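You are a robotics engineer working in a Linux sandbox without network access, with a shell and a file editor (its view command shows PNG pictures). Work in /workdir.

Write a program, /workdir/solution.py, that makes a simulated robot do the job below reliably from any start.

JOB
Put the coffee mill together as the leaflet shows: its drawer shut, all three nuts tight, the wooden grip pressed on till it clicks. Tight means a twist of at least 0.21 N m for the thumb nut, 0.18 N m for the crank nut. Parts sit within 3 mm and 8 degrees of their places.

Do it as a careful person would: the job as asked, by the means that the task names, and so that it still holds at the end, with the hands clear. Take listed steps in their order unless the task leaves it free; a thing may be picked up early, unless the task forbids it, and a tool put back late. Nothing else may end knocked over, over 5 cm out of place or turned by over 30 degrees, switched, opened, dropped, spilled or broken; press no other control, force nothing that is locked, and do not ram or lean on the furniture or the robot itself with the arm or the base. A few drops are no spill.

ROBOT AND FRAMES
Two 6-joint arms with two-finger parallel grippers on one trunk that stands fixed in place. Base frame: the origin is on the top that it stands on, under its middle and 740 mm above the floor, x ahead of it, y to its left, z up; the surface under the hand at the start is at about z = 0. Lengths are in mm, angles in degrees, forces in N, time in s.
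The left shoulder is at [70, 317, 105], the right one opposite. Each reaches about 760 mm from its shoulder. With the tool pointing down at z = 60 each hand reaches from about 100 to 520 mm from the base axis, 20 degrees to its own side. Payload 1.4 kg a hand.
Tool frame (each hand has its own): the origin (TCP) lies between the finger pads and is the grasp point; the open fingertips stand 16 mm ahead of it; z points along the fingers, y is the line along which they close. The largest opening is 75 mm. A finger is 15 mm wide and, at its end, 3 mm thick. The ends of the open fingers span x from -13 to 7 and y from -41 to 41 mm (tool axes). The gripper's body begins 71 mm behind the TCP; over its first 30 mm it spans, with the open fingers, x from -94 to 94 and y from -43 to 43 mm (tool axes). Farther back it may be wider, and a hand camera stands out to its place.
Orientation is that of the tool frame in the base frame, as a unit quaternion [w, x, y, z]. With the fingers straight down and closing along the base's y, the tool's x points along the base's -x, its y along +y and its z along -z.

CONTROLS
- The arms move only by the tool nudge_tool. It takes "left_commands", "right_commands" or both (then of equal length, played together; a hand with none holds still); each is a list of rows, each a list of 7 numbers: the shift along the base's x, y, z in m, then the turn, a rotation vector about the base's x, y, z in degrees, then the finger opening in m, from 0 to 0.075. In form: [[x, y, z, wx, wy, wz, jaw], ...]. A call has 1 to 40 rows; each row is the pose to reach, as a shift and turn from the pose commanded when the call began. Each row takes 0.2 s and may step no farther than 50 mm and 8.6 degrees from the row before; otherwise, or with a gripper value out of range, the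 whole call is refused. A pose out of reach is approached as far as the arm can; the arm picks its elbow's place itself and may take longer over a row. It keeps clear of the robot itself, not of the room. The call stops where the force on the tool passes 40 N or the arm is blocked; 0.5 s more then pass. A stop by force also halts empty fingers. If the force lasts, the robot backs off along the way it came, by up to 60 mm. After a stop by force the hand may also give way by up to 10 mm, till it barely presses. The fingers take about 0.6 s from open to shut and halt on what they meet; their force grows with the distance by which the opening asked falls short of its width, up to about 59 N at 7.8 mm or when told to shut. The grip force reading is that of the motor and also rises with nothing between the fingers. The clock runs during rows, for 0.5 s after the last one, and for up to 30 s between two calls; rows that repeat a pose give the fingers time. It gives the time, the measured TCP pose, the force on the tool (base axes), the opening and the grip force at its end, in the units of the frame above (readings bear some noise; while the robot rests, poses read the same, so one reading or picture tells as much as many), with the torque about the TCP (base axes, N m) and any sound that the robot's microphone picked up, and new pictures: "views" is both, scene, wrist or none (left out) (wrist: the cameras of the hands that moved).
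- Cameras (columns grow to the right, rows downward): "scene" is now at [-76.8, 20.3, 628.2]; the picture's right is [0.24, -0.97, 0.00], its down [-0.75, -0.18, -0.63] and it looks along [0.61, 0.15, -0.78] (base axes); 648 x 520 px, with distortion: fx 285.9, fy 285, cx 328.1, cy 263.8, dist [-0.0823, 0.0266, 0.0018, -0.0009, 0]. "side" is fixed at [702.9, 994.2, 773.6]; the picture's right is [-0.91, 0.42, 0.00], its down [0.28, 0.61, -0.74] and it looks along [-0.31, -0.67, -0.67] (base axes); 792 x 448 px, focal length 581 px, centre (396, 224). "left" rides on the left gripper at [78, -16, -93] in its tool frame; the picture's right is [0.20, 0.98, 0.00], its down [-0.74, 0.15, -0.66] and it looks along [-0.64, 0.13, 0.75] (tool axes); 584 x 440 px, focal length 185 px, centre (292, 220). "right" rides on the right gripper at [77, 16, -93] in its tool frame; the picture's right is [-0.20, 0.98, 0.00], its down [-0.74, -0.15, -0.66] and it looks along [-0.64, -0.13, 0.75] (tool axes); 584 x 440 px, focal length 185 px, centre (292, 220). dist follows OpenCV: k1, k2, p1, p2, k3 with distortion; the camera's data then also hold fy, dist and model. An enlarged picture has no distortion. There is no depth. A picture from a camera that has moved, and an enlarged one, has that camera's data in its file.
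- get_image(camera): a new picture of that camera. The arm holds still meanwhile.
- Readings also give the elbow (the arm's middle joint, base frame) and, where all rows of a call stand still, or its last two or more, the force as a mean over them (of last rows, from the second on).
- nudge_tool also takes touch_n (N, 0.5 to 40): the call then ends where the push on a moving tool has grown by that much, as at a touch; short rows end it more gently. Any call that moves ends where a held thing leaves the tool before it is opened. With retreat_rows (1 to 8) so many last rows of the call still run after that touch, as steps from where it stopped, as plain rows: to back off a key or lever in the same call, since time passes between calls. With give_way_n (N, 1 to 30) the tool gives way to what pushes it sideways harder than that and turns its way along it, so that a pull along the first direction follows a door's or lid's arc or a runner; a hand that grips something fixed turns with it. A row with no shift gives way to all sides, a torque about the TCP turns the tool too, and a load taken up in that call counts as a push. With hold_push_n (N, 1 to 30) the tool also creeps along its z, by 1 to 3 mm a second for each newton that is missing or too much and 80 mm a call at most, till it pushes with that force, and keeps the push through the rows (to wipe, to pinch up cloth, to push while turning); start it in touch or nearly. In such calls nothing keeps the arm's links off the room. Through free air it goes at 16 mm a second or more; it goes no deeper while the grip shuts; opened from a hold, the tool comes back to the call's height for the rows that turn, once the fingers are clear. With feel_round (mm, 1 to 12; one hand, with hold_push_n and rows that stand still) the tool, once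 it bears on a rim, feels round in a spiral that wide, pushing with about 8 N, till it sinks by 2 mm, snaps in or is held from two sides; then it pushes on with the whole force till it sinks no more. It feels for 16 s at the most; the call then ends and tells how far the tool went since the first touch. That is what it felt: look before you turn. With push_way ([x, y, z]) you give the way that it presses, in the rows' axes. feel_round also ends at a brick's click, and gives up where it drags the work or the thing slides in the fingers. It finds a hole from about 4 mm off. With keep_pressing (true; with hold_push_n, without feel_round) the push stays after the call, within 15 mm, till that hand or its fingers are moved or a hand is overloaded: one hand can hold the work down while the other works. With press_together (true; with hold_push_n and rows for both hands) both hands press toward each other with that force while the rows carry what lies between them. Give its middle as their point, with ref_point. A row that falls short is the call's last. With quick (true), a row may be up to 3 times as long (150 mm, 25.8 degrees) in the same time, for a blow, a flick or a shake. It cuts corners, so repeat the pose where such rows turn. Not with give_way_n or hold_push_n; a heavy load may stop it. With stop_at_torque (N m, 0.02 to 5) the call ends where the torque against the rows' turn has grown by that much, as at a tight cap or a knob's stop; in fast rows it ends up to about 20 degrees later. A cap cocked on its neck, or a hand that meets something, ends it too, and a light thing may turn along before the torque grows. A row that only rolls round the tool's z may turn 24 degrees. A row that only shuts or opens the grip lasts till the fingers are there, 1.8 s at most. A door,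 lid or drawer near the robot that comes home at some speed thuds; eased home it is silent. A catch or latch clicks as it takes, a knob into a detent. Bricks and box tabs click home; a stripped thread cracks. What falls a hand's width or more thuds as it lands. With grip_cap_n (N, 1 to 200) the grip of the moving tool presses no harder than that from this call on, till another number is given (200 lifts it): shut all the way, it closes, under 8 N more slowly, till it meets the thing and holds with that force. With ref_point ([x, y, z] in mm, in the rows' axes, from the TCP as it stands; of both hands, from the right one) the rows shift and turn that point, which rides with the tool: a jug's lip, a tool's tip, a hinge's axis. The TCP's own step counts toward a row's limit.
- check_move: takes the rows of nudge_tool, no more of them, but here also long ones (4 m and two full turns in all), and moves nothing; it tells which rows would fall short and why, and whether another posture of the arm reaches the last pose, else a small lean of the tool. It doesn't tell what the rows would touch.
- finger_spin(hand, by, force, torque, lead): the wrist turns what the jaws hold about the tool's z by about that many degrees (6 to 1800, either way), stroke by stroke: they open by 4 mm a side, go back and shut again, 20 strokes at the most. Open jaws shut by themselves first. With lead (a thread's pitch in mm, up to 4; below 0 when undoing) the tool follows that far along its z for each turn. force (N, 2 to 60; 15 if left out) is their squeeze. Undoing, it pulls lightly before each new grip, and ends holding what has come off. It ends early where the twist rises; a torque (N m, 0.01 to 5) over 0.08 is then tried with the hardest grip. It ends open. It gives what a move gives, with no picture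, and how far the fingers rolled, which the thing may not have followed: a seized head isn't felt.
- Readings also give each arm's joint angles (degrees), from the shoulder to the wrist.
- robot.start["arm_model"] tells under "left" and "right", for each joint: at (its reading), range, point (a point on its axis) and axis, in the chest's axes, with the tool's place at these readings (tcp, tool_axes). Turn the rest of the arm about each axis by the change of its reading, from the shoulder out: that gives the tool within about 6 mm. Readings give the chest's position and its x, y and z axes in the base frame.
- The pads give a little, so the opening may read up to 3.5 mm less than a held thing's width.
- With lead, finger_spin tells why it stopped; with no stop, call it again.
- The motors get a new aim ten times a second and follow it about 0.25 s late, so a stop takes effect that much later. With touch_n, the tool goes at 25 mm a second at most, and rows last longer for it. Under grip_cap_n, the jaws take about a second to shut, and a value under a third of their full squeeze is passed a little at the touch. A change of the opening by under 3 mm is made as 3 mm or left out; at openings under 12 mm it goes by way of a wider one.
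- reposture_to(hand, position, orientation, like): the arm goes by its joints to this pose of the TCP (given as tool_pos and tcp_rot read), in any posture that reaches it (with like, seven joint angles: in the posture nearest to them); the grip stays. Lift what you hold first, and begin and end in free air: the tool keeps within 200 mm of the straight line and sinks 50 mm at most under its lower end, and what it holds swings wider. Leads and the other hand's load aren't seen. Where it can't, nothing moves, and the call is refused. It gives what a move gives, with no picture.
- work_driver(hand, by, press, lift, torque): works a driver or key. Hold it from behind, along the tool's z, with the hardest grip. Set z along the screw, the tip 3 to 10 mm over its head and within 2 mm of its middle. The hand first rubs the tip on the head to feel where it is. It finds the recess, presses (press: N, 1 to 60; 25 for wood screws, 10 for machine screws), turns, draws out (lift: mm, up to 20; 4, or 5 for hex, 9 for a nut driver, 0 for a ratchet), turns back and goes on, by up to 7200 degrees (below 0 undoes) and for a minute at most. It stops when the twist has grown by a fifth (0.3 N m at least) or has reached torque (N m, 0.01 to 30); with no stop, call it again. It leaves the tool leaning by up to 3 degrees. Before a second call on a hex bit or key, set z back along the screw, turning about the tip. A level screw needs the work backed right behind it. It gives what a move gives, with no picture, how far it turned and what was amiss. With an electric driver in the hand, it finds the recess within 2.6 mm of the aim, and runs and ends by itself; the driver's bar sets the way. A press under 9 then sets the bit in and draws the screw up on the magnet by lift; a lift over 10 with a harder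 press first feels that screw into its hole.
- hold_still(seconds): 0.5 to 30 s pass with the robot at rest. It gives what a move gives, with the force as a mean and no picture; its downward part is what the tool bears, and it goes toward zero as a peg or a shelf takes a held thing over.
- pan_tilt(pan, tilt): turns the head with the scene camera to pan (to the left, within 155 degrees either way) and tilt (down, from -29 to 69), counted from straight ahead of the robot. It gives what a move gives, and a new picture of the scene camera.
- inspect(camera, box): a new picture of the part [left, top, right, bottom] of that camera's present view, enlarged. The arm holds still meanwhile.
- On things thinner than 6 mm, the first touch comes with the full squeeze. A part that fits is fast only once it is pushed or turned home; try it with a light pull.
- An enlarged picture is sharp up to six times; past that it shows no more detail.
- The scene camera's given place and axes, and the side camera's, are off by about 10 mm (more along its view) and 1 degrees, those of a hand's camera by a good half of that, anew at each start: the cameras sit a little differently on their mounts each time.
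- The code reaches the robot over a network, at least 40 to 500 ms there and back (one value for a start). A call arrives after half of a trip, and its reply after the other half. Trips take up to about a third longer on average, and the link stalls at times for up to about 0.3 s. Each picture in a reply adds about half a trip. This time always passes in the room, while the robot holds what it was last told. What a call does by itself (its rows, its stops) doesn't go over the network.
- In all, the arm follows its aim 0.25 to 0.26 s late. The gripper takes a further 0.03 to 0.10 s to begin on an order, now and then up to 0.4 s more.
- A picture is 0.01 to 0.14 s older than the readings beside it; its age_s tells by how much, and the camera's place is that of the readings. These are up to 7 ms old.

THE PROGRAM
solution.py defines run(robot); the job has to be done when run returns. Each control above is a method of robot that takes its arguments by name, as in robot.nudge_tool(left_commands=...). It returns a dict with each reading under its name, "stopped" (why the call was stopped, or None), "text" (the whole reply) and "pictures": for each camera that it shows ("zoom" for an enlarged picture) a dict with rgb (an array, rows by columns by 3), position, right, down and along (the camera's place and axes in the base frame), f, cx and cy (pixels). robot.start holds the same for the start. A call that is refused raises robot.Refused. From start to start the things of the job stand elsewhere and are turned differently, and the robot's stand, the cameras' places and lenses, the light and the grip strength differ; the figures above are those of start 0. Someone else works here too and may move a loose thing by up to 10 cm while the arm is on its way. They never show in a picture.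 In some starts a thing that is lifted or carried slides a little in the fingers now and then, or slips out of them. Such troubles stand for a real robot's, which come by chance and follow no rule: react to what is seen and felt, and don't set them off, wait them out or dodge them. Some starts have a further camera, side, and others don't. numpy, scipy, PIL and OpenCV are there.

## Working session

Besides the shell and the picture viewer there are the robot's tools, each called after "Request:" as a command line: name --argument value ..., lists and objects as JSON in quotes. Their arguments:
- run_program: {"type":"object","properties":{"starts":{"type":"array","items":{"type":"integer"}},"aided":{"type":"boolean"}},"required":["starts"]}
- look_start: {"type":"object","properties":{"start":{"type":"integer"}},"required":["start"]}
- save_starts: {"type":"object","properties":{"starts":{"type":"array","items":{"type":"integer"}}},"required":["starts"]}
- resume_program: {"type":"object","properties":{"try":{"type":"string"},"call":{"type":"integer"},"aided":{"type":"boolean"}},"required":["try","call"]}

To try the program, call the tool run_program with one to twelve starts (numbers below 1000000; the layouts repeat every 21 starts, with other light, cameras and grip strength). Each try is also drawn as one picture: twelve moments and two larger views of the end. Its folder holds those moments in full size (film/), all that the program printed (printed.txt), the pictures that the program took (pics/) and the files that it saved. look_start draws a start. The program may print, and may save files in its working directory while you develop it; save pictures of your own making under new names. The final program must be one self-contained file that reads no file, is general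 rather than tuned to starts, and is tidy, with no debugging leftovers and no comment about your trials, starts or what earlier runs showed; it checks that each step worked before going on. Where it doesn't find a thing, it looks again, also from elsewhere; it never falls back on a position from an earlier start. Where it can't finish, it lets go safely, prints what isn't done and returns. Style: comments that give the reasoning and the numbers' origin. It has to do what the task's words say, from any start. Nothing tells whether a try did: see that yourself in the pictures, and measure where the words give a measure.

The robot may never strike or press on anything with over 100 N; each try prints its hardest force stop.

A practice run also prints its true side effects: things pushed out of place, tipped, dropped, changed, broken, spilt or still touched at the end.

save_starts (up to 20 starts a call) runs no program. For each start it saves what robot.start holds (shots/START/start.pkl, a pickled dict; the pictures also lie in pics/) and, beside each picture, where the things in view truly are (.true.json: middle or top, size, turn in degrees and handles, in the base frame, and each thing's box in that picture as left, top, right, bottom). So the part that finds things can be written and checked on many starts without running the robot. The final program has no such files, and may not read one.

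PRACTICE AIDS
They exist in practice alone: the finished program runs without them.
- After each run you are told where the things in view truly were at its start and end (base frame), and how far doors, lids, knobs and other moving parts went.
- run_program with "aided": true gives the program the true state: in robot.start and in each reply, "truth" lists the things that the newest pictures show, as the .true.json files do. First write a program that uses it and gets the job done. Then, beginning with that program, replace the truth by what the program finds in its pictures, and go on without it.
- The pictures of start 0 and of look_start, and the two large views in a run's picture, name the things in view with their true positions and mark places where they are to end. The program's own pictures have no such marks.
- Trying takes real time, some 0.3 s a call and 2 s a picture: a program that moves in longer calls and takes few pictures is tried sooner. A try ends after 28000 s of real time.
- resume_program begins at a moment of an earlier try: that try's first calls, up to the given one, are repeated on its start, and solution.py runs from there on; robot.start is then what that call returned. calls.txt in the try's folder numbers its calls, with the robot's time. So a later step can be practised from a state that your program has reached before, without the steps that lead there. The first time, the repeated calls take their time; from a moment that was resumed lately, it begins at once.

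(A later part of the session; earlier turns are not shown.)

```bash
cd /workdir && cat src/k_plan.py
```

```text
# --------------------------------------------------------------------------------------
# Planning: which arm, which grasp, from which side; and what has to make way first.
# --------------------------------------------------------------------------------------

class Way:
    """One way to do something. `goal` is the pose of the thing to which the grasp applies;
    `balls` is the room that the arm needs, and `blockers` are the loose things in it."""

    def __init__(self, side, grasp, goal, score, balls, blockers):
        self.side, self.grasp, self.goal = side, grasp, goal
        self.score, self.balls, self.blockers = score, balls, blockers
        self.extra = None


def ranked(ways):
    return sorted(filter(None, ways), key=lambda way: -way.score)


def best(ways):
    return next(iter(ranked(ways)), None)


class Judge:
    """Rates runs of tool poses. Fixed things rule a run out; loose ones only cost, since they can be moved.
    `mill` stands for the case and its parts, when the question is about another place or stage."""

    def __init__(self, bench, skip=(), mill=None):
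        things = [thing for thing in bench.things if thing not in skip and not thing.holder]
        fixed = [thing.blocks() for thing in things if not thing.loose and (mill is None or thing.seat is None and thing.kind is not CASE)]
        self.rooms = {side: Room(side, bench.bearings.mount(side)[:3, 3], fixed + (mill or []), None, bench.surroundings()) for side in SIDES}
        loose = [(thing, block) for thing in things if thing.loose for block in thing.blocks()]
        self.owners, self.blocks = [thing for thing, _ in loose], np.reshape([block for _, block in loose], (-1, 9))

    def in_the_way(self, balls):
        """The loose things within 5 mm of these balls, and the clearance of the rest."""
        near = np.nonzero(blocks_near(self.blocks, balls))[0]
        gaps = gaps_to(self.blocks[near], balls).min(0)
        return list(dict.fromkeys(self.owners[k] for k in near[gaps < 5])), gaps[gaps >= 5].min(initial=99)

    def rate(self, side, grasp, goal, poses, gap=None, load=None):
        """The way through these poses, or None. A load counts at the first of them."""
        joints = []
        for T in poses:
            q = solve_arm(side, T)
            if q is None or (q < JOINT_LOW + 1).any() or (q > JOINT_HIGH - 1).any():
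                return None
            joints.append(q)
        room, swept, clear = self.rooms[side], [], 12.0
        for q in joints:
            swept.append(room.balls(q, grasp.opening if gap is None else gap, None if swept else load))
            gaps = room.gaps(q, swept[-1])
            # The fingers have to come close; only the rest of the arm earns by its clearance.
            clear = min(clear, gaps[:FINGERS.start].min(), gaps[FINGERS.stop:].min())
            if clear < 2 or gaps[FINGERS].min() < -0.5:
                return None
        swept, joints = np.vstack(swept), np.array(joints)
        blockers, rest = self.in_the_way(swept)
        spare = min((joints - JOINT_LOW).min(), (JOINT_HIGH - joints).min(), 20)
        score = min(clear, rest) + 0.4 * spare - 0.03 * np.abs(joints[0, 4:]).sum() - grasp.cost - 20 * len(blockers)
        return Way(side, grasp, goal, score, swept, blockers)

    def picks(self, kind, T, side, grasp):
        """The ways to take a thing at T with this arm and grasp, best first."""
        if norm(T[:2, 3] - ARM_FOOT[side][:2]) > 860:
            return []
        ways = []
        for turn in likes(kind, T):
            tool = T @ turn @ grasp.tool
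            poses = [tool, backed_off(tool, 40)] + [shifted(tool, 40 * Z)] * (kind is SPINDLE)
            ways.append(self.rate(side, grasp, T @ turn, poses))
        return ranked(ways)


def longest_arc(ways):
    """The longest unbroken run among ways that go once round, 10 degrees apart; 120 degrees are enough."""
    runs = [list(itertools.takewhile(bool, (ways + ways)[k:k + 13])) for k in range(len(ways))]
    return max(runs, key=lambda run: (len(run), sum(way.score for way in run)))


class Planner(Survey):
    def fitting_ways(self, kind, C, seats=None, crank=0.0):
        """For each arm and grasp, the best way to put a part on."""
        fitting, judge = FITTINGS[kind], Judge(self, mill=mill_blocks(C, kind, crank))
        seats = seats or [seat_of(kind, crank) @ turn for turn in likes(kind)]
        heights = [fitting.hover - fitting.seat, fitting.gates[-1] - fitting.seat, fitting.release - fitting.seat]
        return ranked(best(judge.rate(side, grasp, seat, [shifted(C @ seat @ grasp.tool, h * Z) for h in heights], grasp.width + 10) for seat in seats)
                      for side in SIDES for grasp in GRASPS[kind])

    def facings(self, kind, C, side, grasp, judge, stud=0.0):
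        """The ways to hold a nut, from all sides in the order in which it is turned."""
        fitting = FITTINGS[kind]
        seats = [seat_of(kind, stud=stud) @ flat(0, 0, -turn) for turn in range(0, 360, 10)]
        return [judge.rate(side, grasp, seat, [shifted(C @ seat @ grasp.tool, h * Z) for h in (0, fitting.release - fitting.seat + 4)], grasp.width + 10)
                for seat in seats]

    def stroke_way(self, kind, C, judge, arc):
        """The way to put a nut on in the middle of an arc and to turn it through that; `extra` is its span."""
        if len(arc) < 6:
            return None
        middle, fitting = arc[len(arc) // 2], FITTINGS[kind]
        way = judge.rate(middle.side, middle.grasp, middle.goal, [shifted(C @ middle.goal @ middle.grasp.tool, (fitting.hover - fitting.seat) * Z)])
        if way:
            way.extra = 20 * min(len(arc) // 2, len(arc) - 1 - len(arc) // 2)
            way.score = np.mean([each.score for each in arc]) + way.extra / 6
            way.balls = np.vstack([way.balls] + [each.balls for each in arc[::2]])
            way.blockers = judge.in_the_way(way.balls)[0]
        return way

    def thumb_nut_ways(self, C, stud):
        judge = Judge(self, mill=mill_blocks(C, THUMB_NUT))
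        return ranked(self.stroke_way(THUMB_NUT, C, judge, longest_arc(self.facings(THUMB_NUT, C, side, grasp, judge, stud)))
                      for side in SIDES for grasp in GRASPS[THUMB_NUT])

    def crank_grasp_ways(self, C, crank, grasps, before):
        """Ways to come at the crank's pin or grip along the fingers."""
        judge, P = Judge(self, mill=mill_blocks(C, before, crank)), C @ seat_of(CRANK, crank)
        return ranked(judge.rate(side, grasp, P, [P @ grasp.tool, P @ grasp.tool @ pose((0, 0, -40))], max(grasp.opening, 34))
                      for side in SIDES for grasp in grasps)

    def crank_nut_ways(self, C, crank):
        """The spindle would turn along, so the other hand has to hold the crank's pin: that is each way's `helper`."""
        judge, helpers, ways = Judge(self, mill=mill_blocks(C, CRANK_NUT, crank)), self.crank_grasp_ways(C, crank, PIN_GRASPS, CRANK_NUT), []
        for side, grasp in itertools.product(SIDES, GRASPS[CRANK_NUT][3:]):
            around, found = self.facings(CRANK_NUT, C, side, grasp, judge), []
            for helper in [helper for helper in helpers if helper.side != side][:12:2] if any(around) else ():
                arc = longest_arc([way if way and least_gap(way.balls[::3], helper.balls[::2]) > 22 else None for way in around])
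                way = self.stroke_way(CRANK_NUT, C, judge, arc)
                if way:
                    way.helper, way.score = helper, way.score + helper.score / 2
                    found.append(way)
            ways.append(best(found))
        return ranked(ways)

    def grip_ways(self, C, crank):
        """The ways to put the grip on its pin; none unless it can be squeezed home there as well."""
        return self.crank_grasp_ways(C, crank, SQUEEZES, None) and self.fitting_ways(GRIP, C, crank=crank)

    def drawer_ways(self, C):
        """The drawer is set on the plinth and pushed in till `extra` mm are left and the fingers near the case."""
        judge, ways = Judge(self, [self.the(DRAWER)], mill_blocks(C, DRAWER)), []
        for side, grasp in itertools.product(SIDES, DRAWER_PUTS):
            load = balls_of(DRAWER)
            load[:, :3] = apply(inv(grasp.tool), load[:, :3])
            for left in (34, 48, 60, 72):
                start, end = (C @ DRAWER_SEAT @ pose((0, -out, 0)) @ grasp.tool for out in (104, left))
                way = judge.rate(side, grasp, DRAWER_SEAT, [shifted(start, 4 * Z), shifted(start, 30 * Z), end, backed_off(end, 35)], grasp.width + 10, load)
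                if way:
                    way.extra, way.score = left, way.score - left / 12
                    ways.append(way)
                    break
        return ranked(ways)

    def shutting_ways(self, C, left):
        judge = Judge(self, [self.the(DRAWER)], mill_blocks(C, DRAWER))
        ends = [C @ DRAWER_SEAT @ pose((0, -out, 0)) for out in (left + 6, 0)]
        return ranked(judge.rate(side, grasp, DRAWER_SEAT, [T for end in ends for T in (end @ grasp.tool, backed_off(end @ grasp.tool, 35))])
                      for side in SIDES for grasp in DRAWER_SHUTS)

    def suits_drawer(self, C):
        return bool(self.shutting_ways(C, 72) and self.drawer_ways(C))

    def suits_mill(self, C, span=70):
        """Whether every later step could be done with the case at C, and the nuts turned by `span` degrees a stroke."""
        spindle = self.the(SPINDLE)
        judge = Judge(self, [spindle])
        cranks = sorted(range(0, 360, 45), key=lambda crank: apply(C @ seat_of(GRIP, crank), (0, 0, 0))[0])
        return (all(any(way.extra >= span for way in self.thumb_nut_ways(C, stud)) for stud in (-STUD_OUT, STUD_OUT))
                and any(judge.picks(SPINDLE, spindle.T, way.side, way.grasp) for way in self.fitting_ways(SPINDLE, C))
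                and all(self.fitting_ways(kind, C) for kind in (BURR, WASHER, HOPPER, LOCK_RING))
                and any(way.extra >= span for crank in cranks for way in self.crank_nut_ways(C, crank))
                and any(self.grip_ways(C, crank) for crank in cranks))

    def case_move(self, suits):
        """The least troublesome slide of the case to a place that suits, or None."""
        C, judge = self.bearings.case(), Judge(self, mill=[])
        # Its outline with the drawer's knob, as balls that stand 12 mm out for the slide's wandering.
        rim = np.array([(x, y, 22) for x in np.linspace(-68, 68, 8) for y in np.linspace(-75, 54, 8) if abs(x) > 60 or not -70 < y < 50])
        fixed = np.vstack([judge.rooms["left"].solids, judge.rooms["left"].own_foot, *self.surroundings()])
        options = []
        for dx, dy, turn in itertools.product(range(-210, 211, 35), range(-210, 211, 35), range(-100, 101, 25)):
            goal = flat(C[0, 3] + dx, C[1, 3] + dy, yaw_of(C) + turn)
            near, far = sorted(norm(goal[:2, 3] - foot[:2]) for foot in ARM_FOOT.values())
            if 230 < near < 440 and far < 740 and (dx or dy or turn):
                steps = [between(C, goal, share) for share in np.linspace(0, 1, 2 + int(math.hypot(dx, dy) / 30 + abs(turn) / 15))]
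                balls = np.c_[np.vstack([apply(T, rim) for T in steps[1:]]), np.full(len(rim) * (len(steps) - 1), 22.0)]
                if gaps_to(fixed, balls).min() > 0 and self.on_table(balls[:, :3]).min() > 30:
                    cost = math.hypot(dx, dy) / 12 + abs(turn) / 8 + abs(near - 340) / 8 + 8 * len(judge.in_the_way(balls)[0])
                    options.append((cost, steps, balls))
        refused = []
        for _, steps, balls in sorted(options, key=lambda option: option[0]):
            goal = steps[-1]
            if any(distance < 40 and angle < 20 for distance, angle in (apart(goal, T) for T in refused)):
                continue
            way = best(judge.rate(side, grasp, goal, [T @ grasp.tool for T in steps] + [shifted(T @ grasp.tool, 35 * Z) for T in (C, goal)])
                       for side in SIDES for grasp in CASE_GRASPS)
            if way and suits(goal):
                way.balls = np.vstack([way.balls, balls])
                way.blockers = judge.in_the_way(way.balls)[0]
                return way
            refused += [goal] * bool(way)
            if len(refused) > 30:
                break
        return None

    def spots(self, thing, keep_out, sides):
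        """Free places on the table, the handiest for these arms first."""
        radius = thing.kind.radius if tilt_of(thing.kind.stances[0]) < 20 else thing.kind.height / 2 + 4
        cells = np.array([(x, y, 10, radius) for x in range(-60, 700, 25) for y in range(-800, 801, 25)], float)
        cells = cells[self.on_table(cells) > radius + 35]
        blocks = [other.blocks() for other in self.things if other is not thing and not other.holder]
        blocks += [placed_blocks(POLE, np.eye(4)), *self.surroundings()] + [placed_blocks(FOOT, flat(*foot[:2])) for foot in ARM_FOOT.values()]
        free = gaps_to(np.vstack(blocks), cells).min(1)
        if keep_out is not None:
            low = keep_out[keep_out[:, 2] - keep_out[:, 3] < thing.kind.height + 15]
            gaps = np.linalg.norm(cells[:, None, :2] - low[:, :2], axis=2) - low[:, 3]
            free = np.minimum(free, gaps.min(1, initial=999) - radius + 8)
        reaches = np.array([np.linalg.norm(cells[:, :2] - ARM_FOOT[side][:2], axis=1) for side in sides])
        cost = (np.maximum(np.abs(reaches - 370) - 70, 0).sum(0) + 0.15 * np.linalg.norm(cells[:, :2] - thing.middle[:2], axis=1) - 2 * np.minimum(free, 60)
                + 2 * np.maximum(170 - np.linalg.norm(cells[:, :2] - self.the(CASE).middle[:2], axis=1), 0))
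        taken = []
        for k in np.argsort(cost):
            if free[k] > 20 and reaches.max(0)[k] < 660 and all(norm(cells[k, :2] - before) > 45 for before in taken):
                taken.append(cells[k, :2])
                yield cells[k, :2]

    def put_aside_way(self, thing, holds, wanted=(), keep_out=None):
        """How to put a thing down so that one of the wanted ways can take it from there. `holds` are the
        ways in which it can be picked up now. Gives the hold and the put, or None."""
        kind, judge, found = thing.kind, Judge(self, [thing]), []
        stance = kind.stances[0]
        stance = pose(-apply(stance, kind.middle) * (1, 1, 0)) @ stance
        for sides in dict.fromkeys(frozenset([hold.side] + [way.side for way in wanted[:1]]) for hold in holds):
            feasible = 0
            for spot in itertools.islice(self.spots(thing, keep_out, sides), 30):
                onward, count = {}, len(found)
                for hold, yaw in itertools.product([hold for hold in holds if hold.side in sides], ROUND):
                    T = flat(*spot, yaw) @ stance
                    put = judge.rate(hold.side, hold.grasp, T, [T @ hold.grasp.tool, backed_off(T @ hold.grasp.tool, 40)])
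                    if put and not put.blockers:
                        key = yaw % (kind.period or 1) if tilt_of(stance) < 20 else yaw
                        if key not in onward:
                            onward[key] = max((pick.score + way.score for way in wanted for pick in judge.picks(kind, T, way.side, way.grasp)[:1]
                                               if not pick.blockers), default=None if wanted else 0)
                        if onward[key] is not None:
                            found.append((hold.score + put.score + onward[key] - feasible, hold, put))
                feasible += len(found) > count
                if feasible == 4:
                    break
        return max(found, key=lambda option: option[0])[1:] if found else None

    def rake_way(self, thing):
        """With the hand rolled over, the camera no longer limits the lean and the arm reaches some 40 mm
        farther. A corner of the shut fingers then drops into a hole and draws the thing in by `extra`."""
        judge, ways = Judge(self, [thing]), []
        corners = np.array([(x, y, FINGER_TIP[2]) for x in (-5.5, 5.4) for y in (-2.9, 2.9)])
        for side, (hole, radius), roll, lean in itertools.product(SIDES, HOOKS.get(thing.kind, ()), (-65, 65, -80, 80), range(40, 66, 3)):
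            hole = apply(thing.T, hole)
            outward = unit((hole - ARM_FOOT[side]) * (1, 1, 0))
            R = tool_rot(heading(outward), lean) @ rz(roll)
            corner = min(corners @ R.T, key=lambda point: point[2])
            tool = pose(hole + max(9 - radius, -radius / 3) * outward - 0.4 * radius * Z - corner, R)
            lane = np.array([(*(thing.middle - share * outward)[:2], 10, thing.kind.radius) for share in (15, 30)])
            way = judge.rate(side, Grasp(0, inv(thing.T) @ tool, lean / 2, 0), thing.T, [tool, backed_off(tool, 30), shifted(tool, -35 * outward)])
            if way:
                way.extra, way.balls = -35 * outward, np.vstack([way.balls, lane])
                way.blockers = judge.in_the_way(way.balls)[0]
                ways.append(way)
        return best(ways)

    def swing_way(self, crank, turn, grasps, before):
        """The hold that takes the crank farthest through a turn; `extra` is the tool's poses on the way."""
        C, ways = self.bearings.case(), []
        marks = np.linspace(0, turn, math.ceil(abs(turn) / 12) + 1)[1:]
        judges = [Judge(self, mill=mill_blocks(C, before, crank + mark)) for mark in marks]
        for start, share in itertools.product(self.crank_grasp_ways(C, crank, grasps, before)[:40], (0, 0.7)):
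            way = Way(start.side, start.grasp, start.goal, start.score, start.balls, [])
            way.extra = []
            for mark, judge in zip(marks, judges):
                # The pin turns between the pads, so the hand needn't turn all the way with the crank.
                P = C @ seat_of(CRANK, crank + mark)
                tool = turned(P @ start.grasp.tool, (share - 1) * mark * Z, apply(P, (CRANK_THROW, 0, 0)))
                step = judge.rate(start.side, start.grasp, P, [tool, tool @ pose((0, 0, -30))], 40)
                if not step or step.blockers:
                    break
                way.extra.append(tool)
                way.score, way.balls, way.turn = way.score + 10, np.vstack([way.balls, step.balls]), mark
            ways += [way] * bool(way.extra)
        return best(ways)
```

```bash
cd /workdir && cat src/l_hands.py src/c_parts.py src/x_dev.py tmp/fake.py
```

```text
# --------------------------------------------------------------------------------------
# Taking, moving and putting down.
# --------------------------------------------------------------------------------------

class Hands(Planner):
    def begin(self, way):
        """Give the way's arm, with the other one out of its way."""
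        arm = self.arms[way.side]
        self.park(arm.other, avoid=way.balls)
        return arm

    def settle(self, arm, T, within=0.45, tries=6):
        """The joints stick and stop some 0.5 mm off, at random; nudge them till the TCP is at T."""
        for _ in range(tries):
            if norm((T[:3, 3] - arm.T[:3, 3]) * (1, 1, 0.5)) < within:
                return
            arm.trim(0.7)
            arm.play([arm.command_for(T)] * 2)

    def sink(self, arm, T, speed=25):
        """Lower the hand to T. Gives whether it got there: the joints' friction alone leaves it
        up to 1.2 mm short, and beyond that the arm bears on something with 3 N for each mm."""
        arm.line(T, speed=speed, rest=1)
        if 1.0 < arm.T[2, 3] - T[2, 3] < 2.0:
            arm.line(shifted(T, -1.5 * Z), speed=speed, rest=1)
        return arm.T[2, 3] - T[2, 3] < 1.0

    def come_in(self, arm, T, via):
        """The last of the way to a grasp, after the hand's droop has been made good."""
        arm.trim()
        arm.line(via, T, speed=60, rest=1)
        if norm(arm.T[:3, 3] - T[:3, 3]) > 4:
            arm.line(via, speed=60)
            raise Trouble("the fingers met something")
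        self.settle(arm, T, 0.9, 2)

    def close_on(self, arm, grasp, what):
        """The pads give, so the opening reads about a millimetre under the width."""
        arm.grip(0)
        if abs(arm.gap - grasp.width + 1) > 3:
            arm.grip(grasp.opening)
            arm.line(backed_off(arm.aimed, 30), speed=60)
            raise Trouble(f"the fingers missed the {what}")

    def approach(self, arm, thing, way, distance=40):
        """Come near a thing on the table and look at it. Gives the way's goal as the hand's camera has it."""
        self.travel(arm, backed_off(way.goal @ way.grasp.tool, distance), way.grasp.opening)
        seen = self.sight_loose(thing, arm.side)
        if seen is None:
            self.forget(thing)
            raise Trouble(f"the {thing.kind.name} isn't where it was")
        before, T = thing.T, levelled(thing.kind, seen[1].T, thing.T)
        thing.lying, thing.doubt = shifted(T, (before - T)[2, 3] * Z), 3.0
        distance, angle = apart(before, thing.lying)
        if distance > 20 + thing.kind.radius / 5 or angle > 15:
            raise Trouble(f"the {thing.kind.name} has been moved")
        return T @ inv(before) @ way.goal

    def take_thing(self, thing, way):
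        arm, grasp = self.begin(way), way.grasp
        seen = self.approach(arm, thing, way)
        T = seen @ grasp.tool
        self.come_in(arm, T, backed_off(T, 20))
        self.close_on(arm, grasp, thing.kind.name)
        # Closing, the pads have centred it between them.
        hold = inv(arm.T) @ seen
        arm.held, arm.grasp, thing.holder = thing, grasp, arm
        arm.hold = shifted(hold, -(hold @ grasp.tool)[1, 3] * Y)
        arm.line(shifted(arm.aimed, 40 * Z) if thing.kind is SPINDLE else backed_off(arm.aimed, 32), speed=60, rest=1)
        arm.trim()
        self.check_hold(arm)

    def check_hold(self, arm):
        """See that the thing is still in the fingers, and how."""
        if arm.gap < arm.grasp.width - 4.5:
            raise Trouble(f"the {arm.held.kind.name} has slipped out")
        return self.sight_held(arm) or self.sight_held(arm, slip=3)

    def let_go(self, arm, seat=None, more=10):
        thing = arm.held
        thing.seat, thing.holder, arm.held = seat, None, None
        arm.grip(min(75, arm.grasp.width + more))

    def put_down(self, arm, way):
        thing = arm.held
        self.travel(arm, backed_off(way.goal @ inv(arm.hold), 30))
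        arm.trim()
        self.check_hold(arm)
        T = way.goal @ inv(arm.hold)
        arm.line(shifted(T, 5 * Z), speed=60)
        self.sink(arm, shifted(T, 0.5 * Z))
        thing.lying = levelled(thing.kind, thing.T, way.goal)
        thing.lying, thing.doubt = shifted(thing.lying, (way.goal - thing.lying)[2, 3] * Z), 3.0
        self.let_go(arm, more=14)
        arm.line(backed_off(arm.aimed, 35))
        arm.trim()

    def rake(self, thing, way):
        arm = self.begin(way)
        T = self.approach(arm, thing, way, 30) @ way.grasp.tool
        arm.trim()
        arm.line(shifted(T, 8 * Z), speed=40, rest=1)
        self.settle(arm, shifted(T, 8 * Z), 0.7, 3)
        arm.line(T, speed=20, rest=1)
        arm.line(shifted(T, way.extra), speed=25)
        arm.line(backed_off(shifted(T, way.extra), 30), rest=1)
        thing.lying, thing.doubt = shifted(thing.lying, way.extra / 2), 9.0
        seen = self.sight_loose(thing, arm.side)
        if seen:
            self.lay(thing, *seen)
        else:
            self.forget(thing)
            raise Trouble(f"the {thing.kind.name} was lost from sight")

    def clear(self, way, keep_out=None, depth=0):
        """Move the first loose thing out of a way."""
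        if depth > 2:
            raise Trouble("too much is in the way")
        self.shift(way.blockers[0], (), way.balls if keep_out is None else np.vstack([way.balls, keep_out]), depth + 1)

    def shift(self, thing, wanted=(), keep_out=None, depth=0):
        """Make one move toward having a thing where a wanted way can take it, or else out of the way."""
        judge = Judge(self, [thing])
        holds = ranked(way for side in SIDES for grasp in GRASPS[thing.kind] for way in judge.picks(thing.kind, thing.T, side, grasp)[:1])
        way = holds[0] if holds else self.rake_way(thing)
        if way is None:
            raise Trouble(f"the {thing.kind.name} is out of reach")
        if way.blockers:
            return self.clear(way, keep_out, depth)
        if not holds:
            return self.rake(thing, way)
        # A few of each arm's holds are enough to choose from.
        holds = [hold for side in SIDES for hold in [hold for hold in holds if hold.side == side and not hold.blockers][:4]]
        plan = self.put_aside_way(thing, holds, wanted, keep_out) or self.put_aside_way(thing, holds, (), keep_out)
        if plan is None:
            raise Trouble(f"there is no room for the {thing.kind.name}")
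        self.take_thing(thing, plan[0])
        self.park(thing.holder.other, avoid=plan[1].balls)
        return self.put_down(thing.holder, plan[1])

    def put_away(self, arm):
        """Put what the hand holds down on a free spot."""
        hold = Way(arm.side, Grasp(arm.grasp.width, inv(arm.hold)), None, 0, None, [])
        plan = self.put_aside_way(arm.held, [hold])
        if plan is None:
            raise Trouble(f"there is no room for the {arm.held.kind.name}")
        self.put_down(arm, plan[1])

    def fetch(self, kind, find_ways):
        """Get a part into a hand such that one of the ways to put it on is open. Gives that way."""
        for _ in range(14):
            ways = find_ways()
            if not ways:
                raise Trouble(f"no hand can put the {kind.name} on")
            arm = next((arm for arm in self.arms.values() if arm.held), None)
            if arm:
                way = best(way for way in ways if way.side == arm.side and way.grasp is arm.grasp and arm.held.kind is kind)
                if way:
                    return way
                self.put_away(arm)
            things = [thing for thing in self.things if thing.kind is kind and thing.seat is None]
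            if ways[0].blockers and ways[0].blockers[0] not in things:
                self.clear(ways[0])
                continue
            # Putting it down and taking it anew is worth 12 points of a way's score.
            good = [way for way in ways if set(way.blockers) <= set(things) and (way.score > ways[0].score - 12 or kind is SPINDLE)]
            options = [(way.score + pick.score, thing, way, pick) for thing in things for judge in [Judge(self, [thing])]
                       for way in good for pick in judge.picks(kind, thing.T, way.side, way.grasp)[:1]]
            if options:
                _, thing, way, pick = max(options, key=lambda option: option[0])
                if not pick.blockers:
                    self.take_thing(thing, pick)
                    self.begin(way)
                    return way
                if thing.in_block:
                    self.clear(pick)
                    continue
            thing = min(things, key=lambda thing: norm(thing.middle - ARM_FOOT[ways[0].side]))
            if thing.in_block:
                raise Trouble("no hand reaches both the spindle and the case")
            self.shift(thing, good[:6] or ways[:1])
        raise Trouble(f"the {kind.name} couldn't be brought to hand")

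    def slide_case(self, way):
        """The case drags with some 12 N, which bends the soft wrist by 10 degrees. So it goes by short
        steps, each aimed past its goal by most of what the joints are lagging."""
        arm, grasp = self.begin(way), way.grasp
        self.travel(arm, shifted(self.bearings.case() @ grasp.tool, 35 * Z), grasp.opening)
        self.find_case(arm.side)
        T = self.bearings.case() @ grasp.tool
        self.come_in(arm, T, shifted(T, 15 * Z))
        self.close_on(arm, grasp, CASE.name)
        hold = inv(arm.T) @ self.bearings.case()
        try:
            for _ in range(70):
                now = arm.T @ hold
                now = flat(*now[:2, 3], yaw_of(now))
                self.bearings.forget_case(now, 6, 5)
                distance, angle = apart(now, way.goal)
                if distance < 5 and angle < 3 or arm.gap < grasp.width - 6:
                    break
                wanted = solve_arm(arm.side, between(now, way.goal, min(1, 12 / (distance + 1e-6), 5 / (angle + 1e-6))) @ inv(hold))
                aimed = solve_arm(arm.side, arm.aim)
                if wanted is None or aimed is None:
                    break
                aim = forward(arm.side, aimed + 0.9 * (wanted - arm.true_q))
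                arm.play([between(arm.aim, aim, share) for share in (1 / 3, 2 / 3, 1)], pressing=True)
        finally:
            arm.line(arm.T, rest=1)
            arm.grip(grasp.opening)
            arm.line(shifted(arm.aimed, 35 * Z), rest=1)
            arm.trim()
        if not self.find_case(arm.side):
            self.park(arm)
            if not self.find_case("scene"):
                raise Trouble("the case was lost from sight")

    def place_case(self, *needs):
        """Have the case stand where the last of these needs is met; if it has to move, preferably an earlier one."""
        for _ in range(20):
            if needs[-1](self.bearings.case()):
                return
            way = next(filter(None, map(self.case_move, needs)), None)
            if way is None:
                raise Trouble("there is no place for the case at which the hands can work")
            judge = Judge(self)
            for _ in range(12):
                way.blockers = judge.in_the_way(way.balls)[0]
                if not way.blockers:
                    self.slide_case(way)
                    break
                self.clear(way)
                judge = Judge(self)
        raise Trouble("the case couldn't be brought within reach")


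# --------------------------------------------------------------------------------------
# The mill's parts. Sizes were measured by fitting these meshes to enlarged pictures.
# A part's frame lies at the bottom of its bore, z up. For keeping clear of it, a part is a
# few upright blocks: (x, y, half length, half width, rounding, bottom, top).
# --------------------------------------------------------------------------------------

CASE_TOP, HEX_FLOOR, STUD_OUT, STUD_TOP = 89.0, 81.0, 60.0, 109.0
SPINDLE_FOOT, SPINDLE_LENGTH, SQUARE_TOP = 65.0, 141.0, 128.0
SPINDLE_IN_BLOCK, CRANK_THROW = 10.0, 70.0


def post(radius, low, high, x=0.0, y=0.0):
    return x, y, 0, 0, radius, low, high


def slab(x0, x1, y0, y1, low, high, rounding=0.0):
    return (x0 + x1) / 2, (y0 + y1) / 2, (x1 - x0) / 2 - rounding, (y1 - y0) / 2 - rounding, rounding, low, high


def ring(radius, height, paint):
    """Its edges are chamfered, so they show 0.65 mm inside its true height."""
    return lathe([(radius, 0.65), (radius, height - 0.65), (4.8, height - 0.65), (4.8, 0.65)], paint)


def stadium(x0, x1, radius):
    return np.array([vec(x, 0) + radius * along(a + turn)[:2] for x, turn in ((x1, 0), (x0, 180))
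                     for a in np.linspace(-90, 90, 13)])


def case_mesh():
    plate = rounded(156, 120, 6)
    recess = polygon(37.1, 6, 6)[[0, 1, 1, 1, 1, 2, 2, 2, 2, 3, 3, 4, 4, 4, 4, 5, 5, 5, 5, 0]] + plate * 1e-5
    stud = lathe([(3.9, CASE_TOP), (3.9, STUD_TOP - 1), (2.9, STUD_TOP)], "steel", False, 24)
    return join([cuboid(-75.5, 75.5, -79.7, 63.7, 0, 14, "plinth"),
                 cuboid(-65.8, -30.3, -54.9, 54.9, 14, 54, "walnut"), cuboid(30.3, 65.8, -54.9, 54.9, 14, 54, "walnut"),
                 cuboid(-30.3, 30.3, 45, 54.9, 14, 54, "walnut"),
                 cuboid(-65.8, 65.8, -54.9, 54.9, 54, 79, "walnut"), cuboid(-25, 25, -55.4, -54.9, 64.8, 75.3, "label"),
                 loft([level(plate, 81.2), level(plate, CASE_TOP), level(recess, CASE_TOP), level(recess, 79)], "walnut", True),
                 lathe([(7.9, 81), (7.9, 81.2), (4.25, 81.2), (4.25, 81)], "steel"),
                 stud.at(flat(STUD_OUT, 0)), stud.at(flat(-STUD_OUT, 0))])


def drawer_mesh():
    outer = np.array([(-26, 0), (26, 0), (26, 96), (-26, 96)], float)
    inner = np.array([(-22.3, 3.7), (22.3, 3.7), (22.3, 92.3), (-22.3, 92.3)])
    knob = lathe([(5.5, 0), (8.9, 18.5), (5.9, 22.5)], "brass", False, 24)
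    return join([loft([level(outer, 0), level(outer, 35.5), level(inner, 35.5), level(inner, 3)], "beech"),
                 cuboid(-35, 35, -7, 0, 0, 44, "beech"), knob.at(pose((0, -7, 23), rx(90)))])


def hopper_mesh():
    cup = lathe([(28.9, 0), (28.9, 5.2), (25.1, 5.2), (28.1, 22), (29, 58.3), (25.5, 58.3), (23.5, 20), (20, 0)], "red")
    lug = prism(stadium(20, STUD_OUT, 14.9), 0, 5.2, "red") + lathe([(4.9, 5.2), (4.9, 5.21)], "red", False).at(flat(STUD_OUT, 0))
    return join([cup, lug, lug.at(flat(0, 0, 180))])


def crank_mesh():
    hub = circle(11.9, 32)
    hole = polygon(7.2, 4, 32, 45)[np.arange(32) - 4]
    pin = lathe([(10.9, 0), (10.9, 10), (4, 10), (4, 28)], ["iron", "iron", "steel"], False)
    return join([loft([level(hub, 0), level(hub, 13.6), level(hole, 13.6), level(hole, 0)], "iron", True),
                 cuboid(9.6, CRANK_THROW - 8.4, -7, 7, 0, 10, "iron"), pin.at(flat(CRANK_THROW, 0))])


def spindle_mesh():
    return join([lathe([(4, 0), (4, 14), (8, 14), (8, 18)], "steel", False, 24),
                 prism(polygon(6, 4, 4, 45), 18, SQUARE_TOP, "steel"),
                 lathe([(3, SQUARE_TOP), (3, SPINDLE_LENGTH - 0.8), (2.2, SPINDLE_LENGTH)], "steel", False, 24)])


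def leaflet_mesh():
    """An A3 board that leans back on a prop."""
    return cuboid(-210, 210, 0, 2, 0, 300, "paper").at(pose(R=rx(-30)))


class Kind:
    """A sort of part. `period` is the turn after which it looks the same, 0 if it is round."""

    def __init__(self, name, mesh, blocks=None, period=0):
        self.name, self.mesh, self.period = name, mesh, period
        low, high = mesh.points.min(0), mesh.points.max(0)
        self.middle, self.height = (low + high) / 2, high[2]
        self.radius = float(np.linalg.norm(mesh.points[:, :2] - self.middle[:2], axis=1).max())
        self.blocks = np.array(blocks or [post(self.radius, 0, self.height)], float)
        # Its main paint, and the area that this shows from above and a little aside.
        facing = np.maximum(mesh.normals @ unit((0.3, -0.3, 1)), 0) * mesh.areas * (mesh.paints != "mirror")
        self.paint_area, self.paint = max((facing[mesh.paints == paint].sum(), str(paint)) for paint in set(mesh.paints))
        self.stances = [np.eye(4)]


CASE = Kind("mill case", case_mesh(), [slab(-76, 76, -80, 64, 0, 14), slab(-66, 66, -55, 55, 14, 81),
                                       slab(-78, 78, -60, 60, 81, CASE_TOP, 6),
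                                       post(4, CASE_TOP, STUD_TOP, STUD_OUT), post(4, CASE_TOP, STUD_TOP, -STUD_OUT)], 360)
LEAFLET = Kind("leaflet", leaflet_mesh(), [slab(-215, 215, 14 * k - 3, 200, 0, 27 * (k + 1)) for k in range(10)], 360)
BLOCK = Kind("spindle's block", prism(rounded(60.2, 60.2, 2, 3), 0, 25.5, "beech"), [slab(-30, 30, -30, 30, 0, 26)], 90)
DRAWER = Kind("drawer", drawer_mesh(), [slab(-26, -22, 0, 96, 0, 36), slab(22, 26, 0, 96, 0, 36), slab(-26, 26, 92, 96, 0, 36),
                                        slab(-26, 26, 0, 96, 0, 4), slab(-35, 35, -7, 0, 0, 44), slab(-9, 9, -30, -7, 14, 32)], 360)
BURR = Kind("outer burr", loft([level(polygon(35.4, 6), 0), level(polygon(35.4, 6), 21), level(circle(13.9), 21),
                                level(circle(14.1), 0)], ["mirror", "steel", "mirror", "steel"], True), period=60)
SPINDLE = Kind("spindle", spindle_mesh(), [post(8, 14, 18), post(4, 0, SQUARE_TOP), post(3, SQUARE_TOP, SPINDLE_LENGTH)], 90)
WASHER = Kind("thrust washer", ring(9.5, 8, "bronze"))
CONE = Kind("cone burr", lathe([(11.9, 0), (11.8, 9), (8, 22), (4.65, 22), (4.65, 0)], ["mirror", "mirror", "steel", "mirror", "steel"]))
SLEEVE = Kind("sleeve", ring(9, 27, "white"))
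HOPPER = Kind("hopper", hopper_mesh(), [post(29, 0, 58.5), slab(-75, 75, -15, 15, 0, 5.2, 15)], 180)
THUMB_NUT = Kind("thumb nut", lathe([(8, 0), (8, 4.8), (14.4, 4.8), (14.4, 13.8), (4.4, 13.8), (4.4, 0)], ["brass"] + ["black"] * 5))
COVER = Kind("hopper cover", lathe([(23.7, 0), (23.7, 7), (29, 7), (29, 16), (4.8, 16), (4.8, 0)], "black"))
GRIND_RING = Kind("grind ring", ring(18.5, 12, "brass"))
LOCK_RING = Kind("lock ring", ring(13, 8, "blue"))
CRANK = Kind("crank arm", crank_mesh(), [post(12, 0, 14), slab(0, CRANK_THROW, -7, 7, 0, 10),
                                         post(11, 0, 10, CRANK_THROW), post(4, 10, 28, CRANK_THROW)], 360)
CRANK_NUT = Kind("crank nut", lathe([(13.7, 0.5), (13.7, 13), (13, 14.3), (10.2, 17.3), (7, 19.1), (2, 20)], ["mirror"] + ["steel"] * 4, False))
GRIP = Kind("wooden grip", lathe([(4, 10), (4.5, 0), (12, 0), (12, 20.1), (13.9, 26), (12.9, 33), (6.8, 38)], ["black"] + ["beech"] * 2 + ["oak"] * 3, False))
GRIP.stances = [pose((0, 0, 12), ry(85.5))]

# --------------------------------------------------------------------------------------
# The hand, in the tool frame. A finger is a plate that widens and thickens toward its root.
# Its sections were fitted to the hand camera's pictures: z; the front edge's x at the inner and
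# outer face; the back edge's x; how far the inner face stands back; the thickness.
# --------------------------------------------------------------------------------------

FINGER = np.array([(-60, 11.8, 7.2, -88, 3.5, 26), (-50, 11.8, 7.2, -63.8, 2.95, 21.7), (-28, 11.9, 7.4, -44, 1.75, 12.5),
                   (-11.9, 8, 5.7, -29.7, 0.75, 7.55), (2.4, 10.5, 5.7, -17.3, 0.1, 5), (15.3, 5.4, 5.4, -5.5, 0.1, 2.85)])
FINGER_TIP = vec(0, 0, 15.3)


def finger_mesh(gap):
    """Both fingers at an opening. They are matt black, so only their outline shows."""
    loops = np.array([[(inner, back_off, z), (outer, thick, z), (back, back_off + 3.1 - 0.1 * z, z), (back, back_off, z)]
                      for z, inner, outer, back, back_off, thick in FINGER])
    one = loft(loops + (0, gap / 2, 0), "black")
    both = one + Mesh(one.points * (1, -1, 1), one.faces[:, ::-1], one.paints)
    both.creased[:] = False
    return both


# ---- development only ----
import pickle, os
np.set_printoptions(precision=2,suppress=True,linewidth=200)
_LOG=open('log.txt','a')
_CALLS=open('replies.txt','a')
def log(*a):
    print(*a,file=_LOG,flush=True)
def truth_things(t):
    t=t['things'] if isinstance(t,dict) else t
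    out={}
    for x in t: out[x['name']+('2' if x['name'] in out else '')]=x
    return out
TRUTH={}; _T0=time.time()
class Spy:
    def __init__(s,robot):
        s._r=robot; s.start=robot.start; s.Refused=robot.Refused; s.n=0; s.calls=0; s.clock=0; s.truth=robot.start.get('truth'); s.last=robot.start
        if s.truth: TRUTH.update(truth_things(s.truth))
    def __getattr__(s,name):
        f=getattr(s._r,name)
        def call(**k):
            r=f(**k); s.calls+=1; s.clock=r.get('clock',s.clock)
            if 'left_tool_pos' in r: s.last=r
            if r.get('truth'): s.truth=r['truth']; TRUTH.update(truth_things(s.truth))
            extra=[l for l in r['text'].split('\n') if not l.startswith(('left_','right_','chest','clock','head pan','truth'))] if name not in('inspect','get_image') else []
            print('#%d %.1f [%.0f] %s'%(s.calls,s.clock,time.time()-_T0,name),[len(v) if isinstance(v,list) else v for v in k.values()],[l[:400] for l in extra],file=_CALLS,flush=True)
            if r.get('stopped') or any(w in r['text'] for w in ('sound','heard','click','thud','crack')): log('   #%d %.0fs %s'%(s.calls,s.clock,name),r.get('stopped'),extra)
            return r
        return call
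_look=Rig.look
def _look2(self,name,points=None,around=0.0):
    v=_look(self,name,points,around); s=self.robot; v.n=s.n
    d=dict(f=v.f,cx=v.centre[0]+.5,cy=v.centre[1]+.5,camera=v.camera,name=name,given=v.given,x=self.bearings.x.copy(),mounts=self.bearings.mounts,truth=s.truth,call=s.calls,
           q={k:a.q for k,a in self.arms.items()},gap={k:a.gap for k,a in self.arms.items()},T={k:a.T for k,a in self.arms.items()},
           png=cv2.imencode('.png',v.rgb[...,::-1])[1])
    pickle.dump(d,open('v%03d.pkl'%s.n,'wb')); s.n+=1
    return v
Rig.look=_look2
NAMES={'mill case':(CASE,(0,8)),'grounds drawer':(DRAWER,(0,-33.5)),'outer burr':(BURR,(0,0)),'steel spindle':(SPINDLE,(0,0)),'thrust washer':(WASHER,(0,0)),'cone burr':(CONE,(0,0)),'spindle sleeve':(SLEEVE,(0,0)),'red hopper':(HOPPER,(0,0)),'hopper cover':(COVER,(0,0)),'notched grind ring':(GRIND_RING,(0,0)),'lock ring':(LOCK_RING,(0,0)),'crank arm':(CRANK,(-34.5,0)),'thumb nut':(THUMB_NUT,(0,0)),'thumb nut2':(THUMB_NUT,(0,0)),'crank nut':(CRANK_NUT,(0,0)),'wooden crank grip':(GRIP,(0,0))}
def true_pose(n,t=None):
    t=t or TRUTH[n]; k,off=NAMES[n]
    return flat(*t['centre'][:2],t['yaw'],t['foot_top_z'][0])@pose((*off,0))
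def tell(b,*names):
    b.robot.get_image(camera='scene'); C=true_pose('mill case')
    for n in names:
        t=TRUTH[n]; T=inv(C)@true_pose(n); log('      truth #%d'%b.robot.calls,n,T[:3,3],'yaw %.0f tilt'%yaw_of(T),t['tilt'],t['foot_top_z'])
def _wrap(cls,name):
    f=getattr(cls,name)
    def w(self,*a,**k):
        r=f(self,*a,**k); log('    %s v%d #%d'%(name,self.robot.n-1,self.robot.calls),[x.kind.name if isinstance(x,Thing) else x.side if isinstance(x,Arm) else x for x in a if isinstance(x,(Thing,Arm,str))],r and '%.2f n%d s%.1f %s'%(r.cover,r.count,r.strain,r.step)); return r
    setattr(cls,name,w)
for _n in dir(Bench):
    if _n.startswith('sight_'): _wrap(Bench,_n)
def save_state(b,tag):
    r=b.robot; b.robot=None
    try: pickle.dump(b,open('state_%s.pkl'%tag,'wb'))
    except Exception as e: log('no save',e)
    b.robot=r; log('STATE',tag,'call',r.calls,'clock',r.clock)

_play=Arm.play; _K=open('stiff.txt','a')
def _play2(self,*a,**k):
    r=_play(self,*a,**k); q=solve_arm(self.side,self.aim)
    if q is not None: print(self.rig.robot.calls,*np.round(np.r_[self.q,q-self.q,self.force,r[self.side+'_torque']],3),file=_K,flush=True)
    return r
Arm.play=_play2
_sink=Hands.sink
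def _sink2(self,arm,T,*a,**k):
    C=inv(self.bearings.case()); H=arm.hold if arm.held else np.eye(4); p0=(C@arm.T@H)[:3,3]; r=_sink(self,arm,T,*a,**k)
    log('     sink #%d'%self.robot.calls,r,p0,'->',(C@arm.T@H)[:3,3],'short %.1f'%(arm.T[2,3]-T[2,3]),'F',arm.force); return r
Hands.sink=_sink2
import dev,json,sys,time,glob,os,pickle,numpy as np
g=dev.load(*[os.path.basename(f)[:-3] for f in sorted(glob.glob('/workdir/src/[a-w]_*.py'))]); globals().update(g)
src=open('/workdir/src/x_dev.py').read(); exec(src[src.index('NAMES='):src.index('def true_pose')])
L=json.load(open('/workdir/layouts.json'))
```

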